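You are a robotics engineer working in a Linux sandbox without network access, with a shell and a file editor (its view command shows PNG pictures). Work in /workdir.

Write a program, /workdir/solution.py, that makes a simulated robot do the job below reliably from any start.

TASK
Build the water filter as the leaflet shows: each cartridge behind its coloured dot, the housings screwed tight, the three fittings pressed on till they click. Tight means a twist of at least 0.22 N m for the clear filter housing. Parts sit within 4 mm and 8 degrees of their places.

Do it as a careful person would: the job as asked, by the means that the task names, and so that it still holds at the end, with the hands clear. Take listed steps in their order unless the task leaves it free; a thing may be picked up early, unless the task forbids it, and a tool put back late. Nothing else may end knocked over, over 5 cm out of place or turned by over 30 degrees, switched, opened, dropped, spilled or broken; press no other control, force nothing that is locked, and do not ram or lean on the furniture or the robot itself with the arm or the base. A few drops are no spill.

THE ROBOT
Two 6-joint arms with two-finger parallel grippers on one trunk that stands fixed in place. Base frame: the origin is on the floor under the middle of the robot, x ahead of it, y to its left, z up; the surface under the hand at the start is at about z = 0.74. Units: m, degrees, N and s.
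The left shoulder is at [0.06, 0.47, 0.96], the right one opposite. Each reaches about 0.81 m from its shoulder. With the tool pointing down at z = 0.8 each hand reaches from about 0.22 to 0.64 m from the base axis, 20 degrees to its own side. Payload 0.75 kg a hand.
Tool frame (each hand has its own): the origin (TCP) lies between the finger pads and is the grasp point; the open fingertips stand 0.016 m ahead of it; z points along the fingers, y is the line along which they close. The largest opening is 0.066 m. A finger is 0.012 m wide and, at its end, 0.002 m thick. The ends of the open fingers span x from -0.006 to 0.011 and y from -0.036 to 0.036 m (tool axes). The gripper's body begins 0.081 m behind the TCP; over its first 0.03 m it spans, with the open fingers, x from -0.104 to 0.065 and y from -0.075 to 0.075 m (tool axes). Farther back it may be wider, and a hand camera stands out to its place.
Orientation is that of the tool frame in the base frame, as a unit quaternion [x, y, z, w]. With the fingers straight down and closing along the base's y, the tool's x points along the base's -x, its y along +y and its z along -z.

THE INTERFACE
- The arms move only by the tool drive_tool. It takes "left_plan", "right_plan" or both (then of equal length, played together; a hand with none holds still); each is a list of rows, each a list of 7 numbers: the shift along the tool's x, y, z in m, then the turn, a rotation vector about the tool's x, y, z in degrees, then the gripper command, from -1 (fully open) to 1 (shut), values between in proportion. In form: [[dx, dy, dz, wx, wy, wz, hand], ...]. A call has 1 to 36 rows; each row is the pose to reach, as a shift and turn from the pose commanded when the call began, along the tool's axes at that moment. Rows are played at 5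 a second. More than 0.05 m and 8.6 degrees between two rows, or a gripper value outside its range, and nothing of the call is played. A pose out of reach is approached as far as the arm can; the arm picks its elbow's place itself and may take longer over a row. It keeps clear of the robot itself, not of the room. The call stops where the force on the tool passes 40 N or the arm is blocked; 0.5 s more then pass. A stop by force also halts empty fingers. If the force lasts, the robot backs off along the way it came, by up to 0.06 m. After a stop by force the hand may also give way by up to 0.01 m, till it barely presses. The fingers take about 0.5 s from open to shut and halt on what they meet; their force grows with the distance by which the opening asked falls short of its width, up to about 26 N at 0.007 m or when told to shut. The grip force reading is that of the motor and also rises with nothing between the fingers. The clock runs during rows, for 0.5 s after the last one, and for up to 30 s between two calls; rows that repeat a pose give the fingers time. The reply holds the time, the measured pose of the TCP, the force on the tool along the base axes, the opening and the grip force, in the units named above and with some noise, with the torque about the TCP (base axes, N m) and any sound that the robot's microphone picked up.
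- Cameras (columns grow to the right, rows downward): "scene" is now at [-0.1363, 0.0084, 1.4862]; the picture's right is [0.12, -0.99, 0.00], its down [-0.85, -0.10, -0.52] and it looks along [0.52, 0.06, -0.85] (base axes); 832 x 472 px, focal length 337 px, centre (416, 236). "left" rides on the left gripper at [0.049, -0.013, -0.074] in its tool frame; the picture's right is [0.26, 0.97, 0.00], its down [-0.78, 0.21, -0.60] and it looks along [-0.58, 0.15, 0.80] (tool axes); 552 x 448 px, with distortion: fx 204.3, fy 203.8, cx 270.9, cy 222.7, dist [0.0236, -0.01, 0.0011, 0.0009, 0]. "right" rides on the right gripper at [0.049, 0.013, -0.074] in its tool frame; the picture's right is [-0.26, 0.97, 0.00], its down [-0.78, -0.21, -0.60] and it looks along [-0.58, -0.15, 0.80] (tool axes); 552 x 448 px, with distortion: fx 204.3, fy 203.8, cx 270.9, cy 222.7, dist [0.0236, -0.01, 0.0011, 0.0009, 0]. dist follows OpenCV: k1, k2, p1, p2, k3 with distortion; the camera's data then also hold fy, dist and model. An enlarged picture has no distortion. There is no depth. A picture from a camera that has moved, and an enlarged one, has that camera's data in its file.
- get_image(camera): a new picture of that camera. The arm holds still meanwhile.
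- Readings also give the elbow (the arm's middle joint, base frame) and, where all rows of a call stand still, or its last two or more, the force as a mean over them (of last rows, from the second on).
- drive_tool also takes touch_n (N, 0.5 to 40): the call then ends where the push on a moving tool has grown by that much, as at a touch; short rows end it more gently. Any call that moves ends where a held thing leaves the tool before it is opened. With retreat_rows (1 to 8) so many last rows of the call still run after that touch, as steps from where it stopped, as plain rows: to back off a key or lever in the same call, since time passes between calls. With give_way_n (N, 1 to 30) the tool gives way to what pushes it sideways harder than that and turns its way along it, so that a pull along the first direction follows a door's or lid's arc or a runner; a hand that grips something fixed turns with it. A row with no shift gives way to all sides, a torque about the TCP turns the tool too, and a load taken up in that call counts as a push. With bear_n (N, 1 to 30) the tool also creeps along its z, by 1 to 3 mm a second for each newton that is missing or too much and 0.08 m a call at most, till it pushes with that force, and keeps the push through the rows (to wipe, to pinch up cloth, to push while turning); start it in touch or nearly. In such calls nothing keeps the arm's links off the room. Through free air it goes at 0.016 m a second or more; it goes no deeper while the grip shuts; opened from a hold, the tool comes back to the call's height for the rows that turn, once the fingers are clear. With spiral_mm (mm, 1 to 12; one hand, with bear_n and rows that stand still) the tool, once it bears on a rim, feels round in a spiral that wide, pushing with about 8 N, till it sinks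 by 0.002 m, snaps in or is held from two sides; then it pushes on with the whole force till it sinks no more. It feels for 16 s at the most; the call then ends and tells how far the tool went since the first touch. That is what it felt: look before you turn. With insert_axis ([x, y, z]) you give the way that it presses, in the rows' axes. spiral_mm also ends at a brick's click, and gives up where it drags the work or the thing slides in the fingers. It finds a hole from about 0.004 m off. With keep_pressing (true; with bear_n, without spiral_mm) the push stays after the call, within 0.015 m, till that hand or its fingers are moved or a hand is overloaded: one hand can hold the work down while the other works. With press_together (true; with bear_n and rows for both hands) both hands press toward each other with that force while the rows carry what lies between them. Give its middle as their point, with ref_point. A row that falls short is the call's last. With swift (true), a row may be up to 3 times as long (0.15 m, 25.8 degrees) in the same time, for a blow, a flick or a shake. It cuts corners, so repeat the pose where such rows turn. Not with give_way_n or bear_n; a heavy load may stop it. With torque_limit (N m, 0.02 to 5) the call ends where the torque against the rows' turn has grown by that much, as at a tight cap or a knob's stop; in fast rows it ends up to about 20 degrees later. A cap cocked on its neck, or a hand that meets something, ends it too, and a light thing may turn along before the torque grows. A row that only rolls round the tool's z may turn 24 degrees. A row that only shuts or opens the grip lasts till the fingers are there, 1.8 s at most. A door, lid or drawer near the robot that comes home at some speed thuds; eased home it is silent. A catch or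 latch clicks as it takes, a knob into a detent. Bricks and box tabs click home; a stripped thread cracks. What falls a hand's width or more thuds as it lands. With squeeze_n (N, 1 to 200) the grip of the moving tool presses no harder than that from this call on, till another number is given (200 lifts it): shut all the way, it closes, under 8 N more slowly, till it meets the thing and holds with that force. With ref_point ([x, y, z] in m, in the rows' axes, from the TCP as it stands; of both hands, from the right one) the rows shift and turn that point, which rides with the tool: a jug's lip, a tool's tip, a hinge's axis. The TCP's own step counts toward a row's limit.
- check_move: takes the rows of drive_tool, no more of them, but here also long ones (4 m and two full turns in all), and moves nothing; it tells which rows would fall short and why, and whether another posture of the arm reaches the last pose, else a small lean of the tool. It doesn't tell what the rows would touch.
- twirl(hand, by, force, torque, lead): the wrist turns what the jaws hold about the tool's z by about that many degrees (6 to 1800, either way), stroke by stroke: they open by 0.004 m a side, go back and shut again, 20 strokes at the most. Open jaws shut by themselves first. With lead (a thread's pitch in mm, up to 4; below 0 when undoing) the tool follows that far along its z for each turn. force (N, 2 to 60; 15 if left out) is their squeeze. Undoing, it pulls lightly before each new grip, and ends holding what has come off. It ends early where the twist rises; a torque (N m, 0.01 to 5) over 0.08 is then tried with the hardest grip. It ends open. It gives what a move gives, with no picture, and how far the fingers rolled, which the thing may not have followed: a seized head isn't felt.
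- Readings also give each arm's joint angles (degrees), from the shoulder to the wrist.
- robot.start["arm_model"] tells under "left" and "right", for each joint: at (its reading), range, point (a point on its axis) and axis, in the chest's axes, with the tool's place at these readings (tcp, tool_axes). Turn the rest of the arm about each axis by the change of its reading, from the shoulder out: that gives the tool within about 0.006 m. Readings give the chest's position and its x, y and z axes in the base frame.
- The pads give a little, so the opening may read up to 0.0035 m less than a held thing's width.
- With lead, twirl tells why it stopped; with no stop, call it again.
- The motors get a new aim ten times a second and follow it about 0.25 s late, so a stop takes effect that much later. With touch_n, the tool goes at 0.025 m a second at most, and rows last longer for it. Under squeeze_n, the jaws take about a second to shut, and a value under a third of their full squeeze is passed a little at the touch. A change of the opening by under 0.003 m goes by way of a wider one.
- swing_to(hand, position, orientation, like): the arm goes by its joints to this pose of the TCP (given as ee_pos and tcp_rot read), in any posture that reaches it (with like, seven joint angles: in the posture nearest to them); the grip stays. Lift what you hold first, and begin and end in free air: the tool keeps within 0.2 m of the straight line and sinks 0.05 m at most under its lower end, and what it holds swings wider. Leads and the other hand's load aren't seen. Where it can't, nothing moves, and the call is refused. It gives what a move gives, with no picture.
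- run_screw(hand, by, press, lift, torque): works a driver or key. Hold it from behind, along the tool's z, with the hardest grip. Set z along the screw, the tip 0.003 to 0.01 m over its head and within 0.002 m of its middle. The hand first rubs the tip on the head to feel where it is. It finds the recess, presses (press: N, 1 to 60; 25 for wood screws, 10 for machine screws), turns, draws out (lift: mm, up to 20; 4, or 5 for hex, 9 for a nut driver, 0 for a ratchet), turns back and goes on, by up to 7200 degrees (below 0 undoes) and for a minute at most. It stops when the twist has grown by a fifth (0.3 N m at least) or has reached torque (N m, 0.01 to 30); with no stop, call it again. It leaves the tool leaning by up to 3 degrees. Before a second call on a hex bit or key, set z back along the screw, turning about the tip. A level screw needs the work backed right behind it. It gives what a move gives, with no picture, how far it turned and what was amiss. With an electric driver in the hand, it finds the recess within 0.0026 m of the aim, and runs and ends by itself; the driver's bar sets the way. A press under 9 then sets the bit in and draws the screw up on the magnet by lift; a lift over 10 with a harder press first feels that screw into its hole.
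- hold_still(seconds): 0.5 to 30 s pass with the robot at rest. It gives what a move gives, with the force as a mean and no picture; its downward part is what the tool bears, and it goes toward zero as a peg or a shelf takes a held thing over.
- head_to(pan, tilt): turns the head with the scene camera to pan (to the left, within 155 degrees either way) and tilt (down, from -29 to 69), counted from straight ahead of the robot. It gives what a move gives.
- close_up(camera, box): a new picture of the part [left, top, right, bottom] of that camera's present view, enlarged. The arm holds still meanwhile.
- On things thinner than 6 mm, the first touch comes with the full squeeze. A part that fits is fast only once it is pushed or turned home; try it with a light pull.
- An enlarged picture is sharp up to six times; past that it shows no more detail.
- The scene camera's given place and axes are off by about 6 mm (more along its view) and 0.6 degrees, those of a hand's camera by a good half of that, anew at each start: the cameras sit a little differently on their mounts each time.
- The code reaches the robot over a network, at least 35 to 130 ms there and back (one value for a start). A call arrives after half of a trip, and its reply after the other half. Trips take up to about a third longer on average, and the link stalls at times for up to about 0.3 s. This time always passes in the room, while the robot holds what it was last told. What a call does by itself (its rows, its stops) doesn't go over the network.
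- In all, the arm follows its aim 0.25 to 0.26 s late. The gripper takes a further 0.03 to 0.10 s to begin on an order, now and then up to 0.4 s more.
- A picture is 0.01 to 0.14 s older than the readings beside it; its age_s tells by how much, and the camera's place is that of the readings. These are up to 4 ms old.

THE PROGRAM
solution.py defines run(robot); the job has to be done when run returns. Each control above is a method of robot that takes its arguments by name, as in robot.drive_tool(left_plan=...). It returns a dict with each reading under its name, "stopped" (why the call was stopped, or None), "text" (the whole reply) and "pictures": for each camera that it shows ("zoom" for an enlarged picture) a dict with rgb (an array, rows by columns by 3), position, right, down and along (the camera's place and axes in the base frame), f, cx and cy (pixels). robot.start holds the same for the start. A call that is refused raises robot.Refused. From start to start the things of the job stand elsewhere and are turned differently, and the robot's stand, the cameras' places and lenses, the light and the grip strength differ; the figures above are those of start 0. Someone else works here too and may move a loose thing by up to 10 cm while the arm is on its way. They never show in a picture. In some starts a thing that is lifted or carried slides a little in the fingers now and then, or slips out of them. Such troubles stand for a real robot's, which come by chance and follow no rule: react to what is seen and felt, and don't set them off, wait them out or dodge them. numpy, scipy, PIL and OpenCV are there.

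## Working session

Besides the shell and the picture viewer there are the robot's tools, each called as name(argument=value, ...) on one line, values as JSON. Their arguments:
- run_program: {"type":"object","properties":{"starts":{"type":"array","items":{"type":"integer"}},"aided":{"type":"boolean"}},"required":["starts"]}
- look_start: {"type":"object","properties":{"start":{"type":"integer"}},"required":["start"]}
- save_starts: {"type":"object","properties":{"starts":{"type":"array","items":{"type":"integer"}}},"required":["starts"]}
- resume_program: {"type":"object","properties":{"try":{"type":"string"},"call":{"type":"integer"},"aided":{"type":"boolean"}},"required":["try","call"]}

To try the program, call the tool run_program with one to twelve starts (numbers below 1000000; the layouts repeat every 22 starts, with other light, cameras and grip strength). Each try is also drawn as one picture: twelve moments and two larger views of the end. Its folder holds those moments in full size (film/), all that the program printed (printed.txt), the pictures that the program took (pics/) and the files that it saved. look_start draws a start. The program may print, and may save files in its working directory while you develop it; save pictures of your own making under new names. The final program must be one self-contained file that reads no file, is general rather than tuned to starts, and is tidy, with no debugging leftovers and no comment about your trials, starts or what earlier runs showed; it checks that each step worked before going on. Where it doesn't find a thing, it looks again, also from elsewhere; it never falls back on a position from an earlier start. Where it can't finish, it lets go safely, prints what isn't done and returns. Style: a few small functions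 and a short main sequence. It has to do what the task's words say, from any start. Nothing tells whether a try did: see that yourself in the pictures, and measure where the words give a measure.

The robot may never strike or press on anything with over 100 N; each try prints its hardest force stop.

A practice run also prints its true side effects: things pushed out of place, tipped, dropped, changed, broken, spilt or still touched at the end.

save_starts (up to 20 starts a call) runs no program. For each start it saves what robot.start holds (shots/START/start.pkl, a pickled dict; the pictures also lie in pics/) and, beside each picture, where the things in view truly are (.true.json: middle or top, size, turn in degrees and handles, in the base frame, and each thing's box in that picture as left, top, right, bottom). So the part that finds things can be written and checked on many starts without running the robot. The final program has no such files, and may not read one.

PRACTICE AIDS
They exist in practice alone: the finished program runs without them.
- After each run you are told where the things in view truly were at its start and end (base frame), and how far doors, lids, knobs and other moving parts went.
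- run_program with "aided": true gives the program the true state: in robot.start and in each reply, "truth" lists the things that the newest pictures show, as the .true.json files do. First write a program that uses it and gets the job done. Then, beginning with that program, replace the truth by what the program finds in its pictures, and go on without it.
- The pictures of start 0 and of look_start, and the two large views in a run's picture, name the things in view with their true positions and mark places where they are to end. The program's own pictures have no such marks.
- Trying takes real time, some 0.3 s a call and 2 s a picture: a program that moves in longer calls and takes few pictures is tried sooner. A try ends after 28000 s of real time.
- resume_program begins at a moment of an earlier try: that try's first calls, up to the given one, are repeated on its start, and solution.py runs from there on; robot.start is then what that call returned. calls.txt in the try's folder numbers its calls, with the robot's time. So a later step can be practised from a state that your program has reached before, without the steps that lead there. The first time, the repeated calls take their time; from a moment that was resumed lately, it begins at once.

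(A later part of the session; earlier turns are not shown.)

```bash
cd /workdir && cat src/70_bench.py src/75_survey.py src/90_run.py
```

```text
# ---------------------------------------------------------------- the bench

UPRIGHT = np.array([1, 1, 0, 0, 0, 1])
ANYWHERE, THIS_KIT, WELL_WITHIN = np.array([[(-0.29, 0.27), (-0.46, 0.37)], [(-0.25, 0.19), (-0.35, 0.335)],
                                            [(-0.19, 0.06), (-0.32, 0.26)]])
LOW_ROUTES = [(TABLE + height, 0) for height in (0.07, 0.1, 0.135, 0.17)]
HIGH_ROUTES = [(CRUISE + rise, back) for back in np.arange(0, 0.2, 0.04) for rise in (0, 0.03)]
ROUTE_ROOM = 0.02
BASE_SHIFTS = [deviations(0.6, 0.25) * UPRIGHT, deviations(4, 2) * UPRIGHT]


class Bench:
    """The robot and all that it knows of the things before it."""

    def __init__(self, robot):
        self.robot, self.belief = robot, Belief()
        self.arms = [Arm(robot, self.belief, side) for side in ("left", "right")]
        self.head = Camera(robot, self.belief, "scene", deviations(np.array([5, 5, 9]), 0.6))
        self.base = Thing(self.belief, BASE)
        self.parts = [Thing(self.belief, shape) for shape in [RING, CAP, HOUSING] * 3 + CARTRIDGES + [ELBOW, KNOB, SPOUT]]
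        self.origin, self.dots, self.refuted = None, np.zeros((3, 3)), []

    def held(self, arm):
        return [part for part in self.parts if part.carrier is arm]

    def known(self):
        return [thing for thing in [self.base] + self.parts if thing.anchor is not None]

    def loose(self):
        return [part for part in self.parts if part.anchor is not None and not part.carrier]

    def missing(self, shape):
        return [part for part in self.parts if part.shape is shape and part.anchor is None]

    def refute(self, part):
        """Forget a part that is not where it seemed to be, and ask more of the next sighting there."""
        self.refuted.append(part.foot())
        part.forget()

    def ways_to_rest(self, kind):
        """The shapes in which a kind of part is looked for; one that has been lost may have fallen."""
        lost = any(part.ever_lost for part in self.parts if part.shape.upright is kind)
        return [kind] + [shape for shape in FALLEN if shape.upright is kind and lost]

    def doubt(self, spot):
        return 1.15 ** sum(norm(spot - other) < 0.03 for other in self.refuted)

    def cylinders(self, without=()):
        return np.vstack([thing.shape.cylinders(thing.pose()) for thing in self.known() if thing not in without] + [np.zeros((0, 5))])

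    def blockers(self, thing=None):
        """The cylinders that may hide a thing."""
        rings = [part for part in self.known() if part.shape is RING]
        host = [thing.carrier] if thing and thing.shape is CAP else []
        held = [placed(BEADS, ring.pose()) for ring in rings if ring.carrier in self.arms and ring is not thing]
        return np.vstack([self.cylinders([thing] + host + rings)] + held) + (0, 0, 0.001, 0.001, 0)

    def model(self, picture, thing):
        """The edge model of a thing together with the parts that are seated on it."""
        members = [(thing, np.eye(4))] + [(part, part.local()) for part in self.parts if part.carrier is thing and part.seated]
        models = [(visible_edges(picture, member.shape, self.blockers(member)), T) for member, T in members]
        return lambda eye, pose: np.vstack([moved_edges(partial(model, pose=pose @ T), T, eye) for model, T in models])

    def gap(self, points, without=()):
        gap = gap_to_cylinders(points, self.cylinders(without))
        return gap if self.origin is None else np.minimum(gap, gap_to_fixtures(points, self.origin, self.base.pose()))

    def spots(self, step, room, area=ANYWHERE, without=()):
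        """Places on the table with that much room around them."""
        spots = apply(self.origin, np.mgrid[slice(*area[0], step), slice(*area[1], step), :1].reshape(3, -1).T)
        fixtures = gap_to_fixtures(spots + UP * 0.1, self.origin, raised(self.base.pose(), 0.1)) - 0.008
        return spots[np.minimum(gap_to_cylinders(spots, self.cylinders(without)), fixtures) > room]

    def look(self, camera, thing, picture=None):
        """Fit the thing in a picture and learn from it; tells how well it showed, or 0."""
        picture = picture or camera.picture(apply(thing.pose(), thing.shape.hull))
        picture.pose = camera.pose()
        return self.observe(camera, picture, thing, self.model(picture, thing))

    def observe(self, camera, picture, body, model):
        spread, gain = self.belief.spread(lambda x: picture.pose @ inv(camera.pose(x)) @ body.pose(x), deviations(0.25, 0.12))
        found = fit(picture, model, body.pose(), spread)
        if found.quality < SEEN:
            return 0
        self.belief.learn(gain, found)
        return found.quality

    def look_for(self, camera, thing, *spreads, picture=None, mover=None):
        """Look at a thing that may have moved by one of these spreads, the least that explains the picture well."""
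        margin = np.r_[np.eye(3), -np.eye(3)][:, None] * spreads[-1][:3]
        picture = picture or camera.picture((apply(thing.pose(), thing.shape.hull) + margin).reshape(-1, 3))
        before, outcomes = self.belief.state(), []
        for rank, spread in enumerate(spreads):
            self.belief.restore(before)
            (mover or thing).loosen(spread)
            quality = self.look(camera, thing, picture)
            outcomes.append((quality - 0.04 * rank * bool(quality), rank, self.belief.state()))
            if quality > CLEAR:
                break
        merit, _, state = max(outcomes)
        self.belief.restore(state)
        return merit > 0

    def tool_costs(self, arm, part, poses, lift):
        """The cost of each of these poses of the tool at a part, with room to rise by lift.
        It costs more to point the tool as it pointed at a setback."""
        costs = strain(arm, poses, lift, CRUISE + part.shape.grip_height - apply(poses[0], PINCH)[2])
        costs += sum(1.5 * np.exp((poses[:, :3, 2] @ pointing - 1) / 0.03) for pointing in arm.mishaps)
        able = np.isfinite(costs)
        costs[able] += crowding(self.gap(carried(poses[able], hand_points(opening_for(part.shape))), [part]).min(1))
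        return costs

    def station_costs(self, part, foot, yaw, lift):
        """The cost of gripping the part with its foot there, by arm, tilt and azimuth; the azimuth counts from the yaw."""
        grips = grasp_poses(foot, part.shape, AZIMUTHS + yaw).reshape(-1, 4, 4)
        stages = [(grips, lift)] + [(grips @ frame((0, 0, -0.1)), 0)] * (part.shape is SPOUT)
        return np.reshape([np.max([self.tool_costs(arm, part, *stage) for stage in stages], 0) for arm in self.arms], (2, len(TILTS), -1))

    def routes(self, arm, pose):
        """Ways to a pose, from low to high: how crowded each is, where it rises to, and the joint angles of its stops."""
        held = self.held(arm)
        points = np.vstack([hand_points(arm.width), FINGER] + [apply(part.local(), part.shape.hull) for part in held])
        rolls = arm.angles[3], arm.angles_for([pose])[0, 3]
        for height, back in LOW_ROUTES * bool(held) + HIGH_ROUTES:
            ends = [raised(T, max(height - apply(T, points)[:, 2].min(), least)) for T, least in ((arm.pose(), 0), (pose, 0.02))]
            stops = [arm.angles_for([arm.within_reach(frame((-k, 0, 0.7 * k)) @ ends[end], 0.58)], rolls[end])[0].clip(*arm.limits)
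                     for end, k in ((0, 0), (0, back), (1, back), (1, 0))]
            path = np.array([arm.forward(angles + DROOP) for a, b in zip(stops, stops[1:]) for angles in np.linspace(a, b, 16)])
            gaps = self.gap(carried(path, points), held).min(1)
            yield (np.maximum(ROUTE_ROOM - gaps, 0) ** 2).sum(), ends[0], stops[1:] if back else stops[3:]

    def travel(self, arm, pose):
        """Go up, across by the joints, and down to the pose. A part is carried no higher than it needs to be."""
        routes = []
        for route in self.routes(arm, pose):
            routes.append(route)
            if not route[0]:
                break
        _, top, stops = min(routes, key=lambda route: route[0])
        arm.follow([raised(top, STICKING)])
        for angles in stops:
            arm.swing(angles)
        arm.lead = arm.lag()
        arm.lower(pose)

    def park(self, arms=None):
        for arm in arms or self.arms:
            if not arm.parked():
                self.travel(arm, arm.rest)


# ---------------------------------------------------------------- looking about

HAND_VIEWS = [(-0.1, 0.1, 50), (0.0, 0.33, -90), (-0.2, 0.25, 0), (-0.15, 0.08, -20)]


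def find_base(bench):
    head, base = bench.head, bench.base
    spots = np.mgrid[0.3:0.8:0.004, -0.35:0.35:0.004, TABLE:1].reshape(3, -1).T
    for pan in (0, 15, -15):
        bench.robot.head_to(pan=pan, tilt=45)
        head.mount(bench.robot.get_image(camera="scene"))
        picture = head.picture(spots)
        for yaw in radians([0, 6, -6, 12, -12]):
            for spot in likely_spots(picture, BASE, spots, 2, [yaw]):
                base.put(frame(spot, UP * yaw), deviations(15, 3) * UPRIGHT)
                if read_base(bench, head):
                    bench.origin = base.pose() if bench.origin is None else bench.origin
                    return
    raise Setback("the filter base is not to be seen")


def read_base(bench, camera):
    """Look at the base, take the camera's white from it, and read its dots."""
    picture = camera.picture(apply(bench.base.pose(), BASE.hull))
    if not bench.look(camera, bench.base, picture):
        return False
    picture.pose = camera.pose()
    picture.white = camera.white = picture.colour_at(apply(bench.base.pose(), BASE.skin))
    dots = apply(bench.base.pose(), DOTS)
    seen = ~hidden_by(dots[:, 1], picture.pose[:3, 3], bench.blockers(bench.base))
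    bench.dots += np.array([picture.likeness(dots, colour).mean(1) * seen for colour in DOT_COLOURS]).T
    return True


def cartridge_order(bench):
    """The cartridge for each boss, by the dots."""
    orders = sorted(permutations(range(3)), key=lambda order: -bench.dots[range(3), order].sum())
    if bench.dots[range(3), orders[0]].sum() - bench.dots[range(3), orders[1]].sum() < 0.3:
        raise Setback("the coloured dots cannot be read")
    return [CARTRIDGES[k] for k in orders[0]]


def calibrate(bench, arm):
    """Learn where the hand's camera and joints truly are, from the fingers and from the base."""
    side = np.sign(arm.shoulder[1])
    for first, shift, turn, tilt in ((True, (-0.1, 0.08, 0.23), 0, 15), (False, (-0.06, 0.04, 0.22), 30, 30)):
        place = bench.base.pose()[:3, 3] + np.multiply(shift, (1, side, 1))
        bearing = np.arctan2(*(place - arm.shoulder)[1::-1])
        bench.travel(arm, arm.within_reach(tool_pose(place, bearing + radians(turn) * side, radians(tilt))))
        for opening in (0.025, OPEN) if first else ():
            arm.grip(opening)
            arm.grip(opening)
            edges = finger_edges(arm.width)
            bench.observe(arm.camera, arm.camera.picture(apply(arm.pose(), edges[:, :3]), True), arm, lambda *_: edges)
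        read_base(bench, arm.camera)
    bench.park()


def survey(bench, camera):
    """Check the loose parts' places on the table, and look for those that are missing, in this kit's area first."""
    table = bench.spots(0.05, 0)
    picture = camera.picture(np.vstack([table, table + 0.1 * UP]))
    for part in [] if camera.arm else bench.loose():
        if not hidden_by(apply(part.pose(), part.shape.skin), picture.pose[:3, 3], bench.blockers(part)).any():
            pose = aligned(picture, part.shape, part.foot(), [yaw_of(part.pose())])
            if judge(picture, part.shape, pose, bench.blockers(part)).sureness < 0.8 * part.sureness:
                part.forget()
    for (area, least), kind in product([(THIS_KIT, SURE), (ANYWHERE, 1.2 * SURE)], EASIEST_FIRST):
        if bench.missing(kind):
            hints = [hint for shape in bench.ways_to_rest(kind) for hint in sightings(bench, picture, shape, area)]
            identify(bench, camera, sorted(hints, key=attrgetter("sureness"), reverse=True), least)


def sightings(bench, picture, shape, area):
    """The places in the area where the picture best shows this shape."""
    fallen = shape is not shape.upright
    spots = bench.spots(0.005 if fallen else 0.003, shape.radius - 0.004, area)
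    spots = spots[~hidden_by(spots + shape.skin[-1, 2] * UP, picture.pose[:3, 3], bench.blockers()) | (shape is RING) | fallen]
    spots = likely_spots(picture, shape, spots, len(bench.missing(shape.upright)) + 3, shape.yaws(10) if fallen else [0])
    return [max(examine(picture, shape, spot, bench.blockers()), key=attrgetter("sureness")) for spot in spots]


def identify(bench, camera, hints, least):
    """Put missing parts where a closer look bears out a hint; a part may rest there in more ways than one."""
    for hint in hints:
        spot, missing = hint.pose[:3, 3], bench.missing(hint.shape.upright)
        if missing and hint.sureness > 0.7 * least * bench.doubt(spot) and gap_to_cylinders(spot, bench.cylinders()) > hint.shape.radius - 0.005:
            picture = camera.picture(np.vstack([apply(frame(spot, UP * yaw), hint.shape.hull) for yaw in hint.shape.yaws(30)]))
            rivals = [rival for rival in hints if norm(rival.pose[:3, 3] - spot) < 0.015]
            found = max([one for rival in rivals for one in examine(picture, rival.shape, rival.pose[:3, 3], bench.blockers())],
                        key=attrgetter("credence"))
            if found.sureness > least * bench.doubt(spot):
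                missing[0].shape, missing[0].sureness = found.shape, hint.sureness
                missing[0].put(found.pose, found.shape.leeway((4, 4, 0), 0, 6))


def find(bench, shape):
    """The loose parts of this shape, looked for from the head and, if need be, from the hands."""
    def found():
        return [part for part in bench.known() if part.shape.upright is shape and not part.seated]

    def complete():
        return found() and all(part.anchor is not None for part in bench.parts if part.shape.height > 0.05)

    bench.park()
    survey(bench, bench.head)
    for arm in bench.arms:
        side = np.sign(arm.shoulder[1])
        for x, y, azimuth in HAND_VIEWS:
            if not complete():
                view = tool_pose(apply(bench.origin, (x, y * side, 0.26)), radians(azimuth) * side, 0)
                bench.travel(arm, arm.within_reach(view))
                bench.look(arm.camera, bench.base)
                survey(bench, arm.camera)
        bench.park()
    if not found():
        raise Setback(f"no {shape.name} is to be seen")
    return found()


# ---------------------------------------------------------------- the job

TRIES = 10


def put_aside(bench, part, rank):
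    """Put a held part down on the table, at the handiest place or the next handiest."""
    places = places_to_put(bench, part, part.shape, part.carrier, part.local(), free_spots(bench, part))
    set_down(bench, part, places[5 * rank][1])


def recover(bench):
    """After a setback: put down what is held, and take the hands clear."""
    for arm, attempt in product(bench.arms, range(3)):
        try:
            for part in bench.held(arm):
                if arm.width < part.shape.grip_width - 0.006:
                    part.forget()
                elif attempt < 2:
                    put_aside(bench, part, attempt)
                else:
                    part.forget()
                    for _ in range(3):
                        arm.bear(2, 25)
            if arm.opening < OPEN:
                arm.grip(OPEN)
            bench.park([arm])
        except Setback as trouble:
            print("setback:", trouble)


def persist(bench, step, goal):
    """Repeat a step till it returns the part in its place, with a fresh start after each setback."""
    for arm in bench.arms:
        arm.mishaps.clear()
    for attempt in range(TRIES):
        try:
            part = step(bench, goal, attempt)
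            if part:
                print(f"done: {step.__name__} the {part.shape.name}")
                return part
        except Setback as trouble:
            print("setback:", trouble)
            for arm in bench.arms:
                arm.mishaps += [] if arm.parked() else [arm.pose()[:3, 2]]
            recover(bench)
            bench.base.loosen(BASE_SHIFTS[1])
            if not read_base(bench, bench.head):
                find_base(bench)
    raise Setback(f"could not {step.__name__} the {goal.shape.name}")


def install(bench, seat, attempt):
    """Make one move toward getting a part of the seat's shape onto the seat."""
    left = left_on(bench, seat) if attempt else []
    if left and left[0].seated:
        return left[0]
    parts = left or find(bench, seat.shape)
    standing = [part for part in parts if part.shape is seat.shape]
    _, grasp, part, goal = plan(bench, standing, seat) if standing else plan_righting(bench, parts[0])
    pick(bench, part, grasp)
    if goal is seat:
        mount(bench, part, grasp, seat)
        return part
    if goal.shape is not part.shape:
        part.regard_as_righted(grasp.turn)
    set_down(bench, part, seat_pose(goal))


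def build(bench):
    base, bosses, fill = bench.base, [1, 0, 2], partial(persist, bench, install)
    for k in bosses:
        fill(Seat(RING, base, (*BOSSES[k], 0.028), None, 0.015, 0.027))
    order = cartridge_order(bench)
    cartridges = [fill(Seat(order[k], base, (*BOSSES[k], 0.0435), None, 0.0115, 0.012)) for k in bosses]
    for cartridge in cartridges:
        fill(Seat(CAP, cartridge, (0, 0, 0.0943), None, 0.006, 0.006))
    for k in bosses:
        persist(bench, screw, fill(Seat(HOUSING, base, (*BOSSES[k], ON_THREAD), None, 0.0035, 0.111)))
    for shape, yaw in ((ELBOW, np.pi / 2), (KNOB, None), (SPOUT, -np.pi / 2)):
        fill(Seat(shape, base, (*STUBS[shape.name], 0.028), yaw, 0.012, 0.012))


def run(robot):
    bench = Bench(robot)
    try:
        bench.park()
        find_base(bench)
        for arm in bench.arms:
            calibrate(bench, arm)
        build(bench)
        print("The water filter is built.")
    except Setback as trouble:
        print("Not done:", trouble)
        print("Still to be fitted:", ", ".join(part.shape.upright.name for part in bench.parts if not part.seated))
    recover(bench)
```

```bash
cd /workdir && cat src/80_handle.py
```

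```text
# ---------------------------------------------------------------- handling parts

TIGHT, PITCH = 0.3, 0.002
ON_THREAD, SCREWED_HOME = 0.0395, 0.034
AWKWARD, NEIGHBOURHOOD = 14, 0.15
RING_STAGES = [(3, radians(2.5)), (3, radians(4)), (10, radians(6))]
SLIDES = [((1, 1, 1), 1.5, 1.5), ((1.5, 1.5, 9), 2, 2), ((8, 8, 10), 12, 12)]
MOST_SLIDE, MOST_TURN, MOST_PULL = radians(12), radians(4.5), 0.012
LEAST_STROKE_TILT, STROKE_RISE = radians(14), 0.108 - HOUSING.grip_height


def seat_pose(seat):
    return (seat.host.pose() if seat.host else np.eye(4)) @ frame(seat.at, UP * (seat.yaw or 0))


def plan(bench, parts, seat):
    """The next move toward filling the seat: straight there, to a spot to be gripped anew, or a neighbour out of the way."""
    goal, own = seat_pose(seat), own_costs(seat.shape)
    sources = {part: bench.station_costs(part, part.foot(), yaw_of(part.pose()), 0.05) for part in parts}
    target = bench.station_costs(parts[0], goal[:3, 3], yaw_of(goal), seat.clearance + 0.02)

    def last_leg(source):
        return cheapest(carry_costs(source, own, target), bench.arms, None if seat.yaw is None else 0)

    moves = [Move(*last_leg(sources[part]), part, seat) for part in parts]
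    part = min(parts, key=lambda part: (sources[part] + TILTS[:, None]).min())
    if min(move.cost for move in moves) > AWKWARD:
        moves += stopovers(bench, part, lambda _, stop: last_leg(stop)[0] + 4)
    if min(move.cost for move in moves) > 2 * AWKWARD:
        moves = clearings(bench, part, part.foot() if sources[part].min() >= target.min() else goal[:3, 3]) or moves
    return best_move(moves, part)


def plan_righting(bench, part):
    """The next move toward standing a fallen part up: a quarter turn, a handier lie, or a neighbour out of the way."""
    moves = quarter_turns(bench, part)
    if min(move.cost for move in moves) > AWKWARD:
        moves += stopovers(bench, part, lambda _, stop: stop[:, abs(TILTS - np.pi / 4) < 0.1, 0].min() + 8)
    if min(move.cost for move in moves) > 2 * AWKWARD:
        moves = clearings(bench, part, part.foot()) or moves
    return best_move(moves, part)


def best_move(moves, part):
    move = min(moves, key=attrgetter("cost"))
    if not np.isfinite(move.cost):
        raise Setback(f"no way is found to carry the {part.shape.name}")
    return move


def quarter_turns(bench, part):
    """The moves that grip a fallen part leaning toward its foot, and put it down leaning the other way."""
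    shape, yaw, spots, moves = part.shape, yaw_of(part.pose()), free_spots(bench, part), []
    for arm, tilt, spin in product(bench.arms, radians([35, 45, 55, -35, -45, -55]), shape.yaws(30) if shape.round else [0]):
        aside = spin + np.pi * (tilt < 0)
        tool = grasp_poses(part.foot(), shape, [yaw + aside], [tilt])[0, 0]
        cost, seat = bench.tool_costs(arm, part, tool[None], 0.05)[0] + ((abs(tilt) - np.pi / 4) / radians(12)) ** 2, None
        if np.isfinite(cost):
            hold = inv(tool) @ part.pose() @ shape.righting(spin)
            after, place = places_to_put(bench, part, shape.righted, arm, hold, spots)[0]
            cost, seat = cost + after, Seat(shape.righted, None, place[:3, 3], yaw_of(place))
        moves.append(Move(cost, Grasp(arm, tilt, aside, spin), part, seat))
    return moves


def places_to_put(bench, part, shape, arm, hold, spots):
    """The costs and poses, handiest first, at which a part that is held like this may be put down."""
    places = np.array([frame(spot, UP * yaw) for spot in spots for yaw in AZIMUTHS])
    costs = bench.tool_costs(arm, part, places @ inv(hold), 0.05) + 10 * norm(places[:, :3, 3] - part.foot(), axis=1)
    costs += crowding(bench.gap(carried(raised(places, 0.02), shape.hull), [part]).min(1))
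    return [(costs[k], places[k]) for k in np.argsort(costs)]


def stopovers(bench, part, cost_after):
    """The moves that put the part down elsewhere on the table."""
    moves, source = [], bench.station_costs(part, part.foot(), yaw_of(part.pose()), 0.05)
    for spot in free_spots(bench, part) if np.isfinite(source).any() else ():
        stop = bench.station_costs(part, spot, 0, 0.05)
        costs = carry_costs(source, own_costs(part.shape), stop)
        for turn in [None] if part.shape.round else AZIMUTHS[::2]:
            cost, grasp = cheapest(costs, bench.arms, turn)
            pose = frame(spot, UP * grasp.turn)
            if np.isfinite(cost) and bench.gap(apply(raised(pose, 0.02), part.shape.hull), [part]).min() > 0.015:
                cost += cost_after(spot, np.roll(stop, -steps_of(grasp.turn), 2))
                moves.append(Move(cost, grasp, part, Seat(part.shape, None, spot, grasp.turn)))
    return moves


def clearings(bench, part, place):
    """The moves that take the most hindering neighbour away from a place, and not next to other things."""
    def distance(spot):
        return norm((spot - place)[:2])

    others = [other for other in bench.loose() if other is not part and distance(other.foot()) < NEIGHBOURHOOD]
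    for neighbour in sorted(others, key=lambda other: distance(other.foot()) - other.shape.height):
        shunned = [place] * 5 + [thing.foot() for thing in bench.known() if thing is not neighbour]
        moves = stopovers(bench, neighbour, lambda spot, _: 12 * np.exp(-norm((shunned - spot)[:, :2], axis=1) / 0.06).sum())
        moves = [move for move in moves if distance(move.seat.at) > NEIGHBOURHOOD]
        if moves:
            return moves


def free_spots(bench, part):
    """The roomiest places to put a part down."""
    spots = bench.spots(0.01, part.shape.radius + 0.015, WELL_WITHIN, [part])
    return peaks(spots, bench.gap(spots + UP * 0.005, [part]) + bench.gap(spots + UP * 0.09, [part]), 0.045, 20, 0)


def pick(bench, part, grasp):
    arm, shape = grasp.arm, part.shape
    back = way_back(tool_pose(0, yaw_of(part.pose()) + grasp.azimuth, grasp.tilt), shape)

    def above(height):
        return grasp_poses(part.foot() + back * height, shape, [yaw_of(part.pose()) + grasp.azimuth], [grasp.tilt])[0, 0]

    top, flat = shape.height - shape.grip_height, shape.height < 0.015
    arm.opening = opening_for(shape)
    bench.travel(arm, above(top + 0.045))
    for height, tolerance in ((min(top + 0.012, 0.03), 0.003), (0.004 * flat, 0.0012)):
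        if not bench.look_for(arm.camera, part, shape.leeway((2, 2, 0), 0, 6), shape.leeway((6, 6, 0), 0, 10)):
            bench.refute(part)
            raise Setback(f"the {shape.name} is not where it was")
        arm.lower(above(height), PINCH, tolerance, back)
    if flat:
        arm.bear(1)
    arm.grip(0)
    if abs(arm.width + 0.001 - shape.grip_width) > 0.003:
        raise Setback(f"the {shape.name} is not in the fingers")
    nudge = shape.leeway((1, 1, 0.4), 0.7, 3)
    bench.look_for(arm.camera, part, nudge, 3 * nudge)
    part.hand_to(arm)
    arm.lift(0.02, 0.01)


def check_hold(bench, part, picture=None):
    """See how the part lies in the fingers now, as it may have slid."""
    arm, slides = part.carrier, [part.shape.leeway(*spread) for spread in SLIDES]
    if arm.width < part.shape.grip_width - 0.006 or not bench.look_for(arm.camera, part, *slides, picture=picture):
        raise Setback(f"the {part.shape.name} has slipped")


def look_at_seat(bench, part, seat, scope):
    """In one picture, see the held part and what lies within the scope's points."""
    camera = part.carrier.camera
    picture = camera.picture(np.vstack([apply(part.pose(), part.shape.hull), scope]))
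    check_hold(bench, part, picture)
    if norm(difference(part.local(), part.anchor)[3:]) > MOST_SLIDE:
        raise Setback(f"the {part.shape.name} has turned in the fingers")
    if seat.host is not bench.base:
        bench.look_for(camera, seat.host, seat.host.shape.leeway((0.2, 0.2, 0), 0.3, 0), picture=picture)
    return bench.look_for(camera, bench.base, *BASE_SHIFTS, picture=picture)


def press_in(bench, part, seat, place):
    """Press the held part in, as gently as it needs; tells whether it went home."""
    arm = part.carrier

    def home(margin):
        return (part.pose() - seat.host.pose() @ place)[2, 3] < margin

    if seat.shape.name in STUBS:
        return arm.bear(12, spiral_mm=4) or home(0.004) and arm.bear(24)
    if seat.shape is RING:
        for rows, most_lean in RING_STAGES:
            arm.bear(2, rows)
            look_at_seat(bench, part, seat, apply(seat.host.pose() @ place, RING.hull))
            if norm(part.pose()[:2, 2]) > most_lean:
                return False
        return home(0.008)
    arm.bear(3, 16)
    if not home(seat.entry / 2):
        arm.bear(6, spiral_mm=4)
    return home(max(seat.entry / 2, 0.003))


def insert(bench, part, seat, place):
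    """Bring the held part over its place and press it in. Where it catches, try again toward the side that was held up."""
    arm, aside = part.carrier, np.zeros(3)

    def above(height):
        return frame(UP * height + aside) @ seat.host.pose() @ place @ inv(part.local())

    start, tall = above(seat.clearance + 0.022), seat.clearance > 0.1
    bench.travel(arm, frame(start[:3, 2] * (-0.12, -0.12, 0) * tall) @ start)
    if not look_at_seat(bench, part, seat, apply(bench.base.pose(), BASE.hull)):
        raise Setback("the filter base is not where it was")
    if tall:
        arm.lower(above(seat.clearance + 0.022))
        arm.lower(above(seat.clearance + 0.006), part.local()[:3, 3], 0.002)
        arm.lower(above(seat.clearance - 0.03))
    for attempt in range(8 if seat.shape is RING else 4):
        arm.lower(above(seat.entry + 0.009), part.local()[:3, 3])
        look_at_seat(bench, part, seat, apply(seat.host.pose() @ place, part.shape.hull))
        arm.lower(above(seat.entry + 0.0035), part.local()[:3, 3], 0.0006 if seat.shape is RING else 0.001)
        if press_in(bench, part, seat, place):
            return
        lean = part.pose()[:3, 2] * (1, 1, 0)
        aside = aside / 2 + 0.0009 * unit(-lean if norm(lean) > radians(2) else np.array([np.cos(2.4 * attempt), np.sin(2.4 * attempt), 0]))
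        arm.lift(seat.entry, 0.008)
    raise Setback(f"the {part.shape.name} does not go home")


def let_go(arm, part, carrier):
    arm.grip(arm.width + FINGER_ROOM)
    part.hand_to(carrier)
    arm.lift(part.shape.height - part.shape.grip_height + 0.02, 0.008, way_back(arm.pose(), part.shape))


def set_down(bench, part, pose):
    arm = part.carrier
    bench.travel(arm, raised(pose, 0.03) @ inv(part.local()))
    check_hold(bench, part)
    arm.lower(raised(pose, 0.005) @ inv(part.local()), part.local()[:3, 3], 0.003)
    arm.bear(2)
    foot, yaw = part.pose()[:3, 3], yaw_of(part.pose())
    let_go(arm, part, None)
    part.put(frame((*foot[:2], TABLE), UP * yaw), part.shape.leeway((3, 3, 0), 0, 4))


def check_seat(bench, camera, part, place):
    """See whether a part sits on its place, and take it as seated if so."""
    play = part.shape.leeway((0.7, 0.7, 1), 1, 8)
    if not bench.look_for(camera, part, play, 3 * play):
        return part.forget()
    miss = difference(part.local(), place)
    if norm([*miss[:2], max(miss[2], 0)]) < 0.004 and norm(miss[3:5]) < radians(6) and abs(miss[5]) < MOST_TURN:
        part.put(place, part.shape.leeway((0.4, 0.4, 0.4), 0.4, 0), part.carrier)
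        part.seated = True


def mount(bench, part, grasp, seat):
    """Put the held part on its seat, let go, and see that it sits there. The spout's neck shows best from the head."""
    arm, place = grasp.arm, frame(seat.at, UP * ((seat.yaw or 0) + grasp.turn))
    insert(bench, part, seat, place)
    let_go(arm, part, seat.host)
    part.put(place, np.zeros(6), seat.host)
    if part.shape is SPOUT:
        bench.park()
    camera = bench.head if part.shape is SPOUT else arm.camera
    bench.look_for(camera, bench.base, 2 * BASE_SHIFTS[0], BASE_SHIFTS[1])
    check_seat(bench, camera, part, place)
    if not part.seated:
        raise Setback(f"the {part.shape.name} does not sit right")


def left_on(bench, seat):
    """The part, if any, that has been left on the seat, well or badly."""
    place = frame(seat.at, UP * (seat.yaw or 0))

    def there():
        return [part for part in bench.parts if part.shape is seat.shape and part.carrier is seat.host
                and norm(part.local()[:3, 3] - seat.at) < 0.03]

    for part in [] if there() else bench.missing(seat.shape)[:1]:
        part.put(place, part.shape.leeway((1, 1, 3), 4, 12), seat.host)
        picture = bench.head.picture(apply(part.pose(), part.shape.hull))
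        if not bench.look(bench.head, part, picture) or judge(picture, part.shape, part.pose(), bench.blockers(part)).sureness < SURE:
            part.forget()
        elif seat.shape.name not in STUBS:
            check_seat(bench, bench.head, part, place)
    return there()


def plan_strokes(bench, housing, least_tilt):
    """The arm, the tilt and the azimuths, clockwise from above, of the best strokes round a housing."""
    costs, options = bench.station_costs(housing, housing.foot() + UP * STROKE_RISE, 0, 0.02) + TILTS[:, None] / 0.3, []
    costs[:, TILTS < least_tilt] = np.inf
    for count in range(3, 11):
        window = np.array([np.roll(costs, k, 2) for k in range(count + 1)])
        cost, grasp = cheapest((window.mean(0) + 40 / count)[..., None], bench.arms)
        options.append((cost, grasp.arm, grasp.tilt, grasp.azimuth - AZIMUTHS[:count + 1]))
    cost, *best = min(options, key=lambda option: option[0])
    if not np.isfinite(cost):
        raise Setback("there is no room to turn the housing")
    return best


def stroke(arm, axis, angle, pull):
    """Grip, turn clockwise about the upright axis till the twist is tight, and open; tells the turn and the stop.
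    The pull holds the base against the drag of the arm."""
    arm.grip(0)
    start = arm.pose()
    path = [frame(axis + pull * min(3 * share, 1), -UP * angle * share) @ frame(-axis) @ start
            for share in np.linspace(0, 1, int(angle / radians(5)) + 1)[1:]]
    stopped = arm.follow(path, 0.04, torque_limit=TIGHT)
    turned = wrapped(yaw_of(start) - yaw_of(arm.pose()))
    arm.grip(OPEN)
    return turned, stopped


def screw(bench, housing, attempt):
    arm, tilt, azimuths = plan_strokes(bench, housing, LEAST_STROKE_TILT + radians(10) * (attempt % 3))

    def grips(height):
        return raised(grasp_poses(housing.foot(), HOUSING, azimuths, [tilt])[0], STROKE_RISE + height)

    arm.opening = OPEN
    bench.park()
    bench.travel(arm, grips(0.04)[0])
    stalls, home = 0, housing.foot()
    for _ in range(60):
        if not bench.look_for(arm.camera, housing, 1.5 * BASE_SHIFTS[0], BASE_SHIFTS[1], mover=bench.base):
            raise Setback("the housing is not where it was")
        arm.lower(grips(0)[0], PINCH, 0.002)
        pull = (1.5 * (home - housing.foot()) * (1, 1, 0)).clip(-MOST_PULL, MOST_PULL)
        turned, stopped = stroke(arm, housing.foot(), azimuths[0] - azimuths[-1], pull)
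        housing.anchor[2, 3] = max(housing.anchor[2, 3] - PITCH * turned / (2 * np.pi), SCREWED_HOME)
        arm.follow(grips(0.022)[max(steps_of(turned + 0.2) - 1, 0)::-1], 0.04)
        stalls = stalls + 1 if stopped and turned < radians(15) else 0
        if stalls == 2:
            bench.look_for(arm.camera, housing, HOUSING.leeway((0, 0, 2), 0, 0))
            if housing.local()[2, 3] < SCREWED_HOME + 0.0025:
                return housing
    raise Setback("the housing does not come tight")
```

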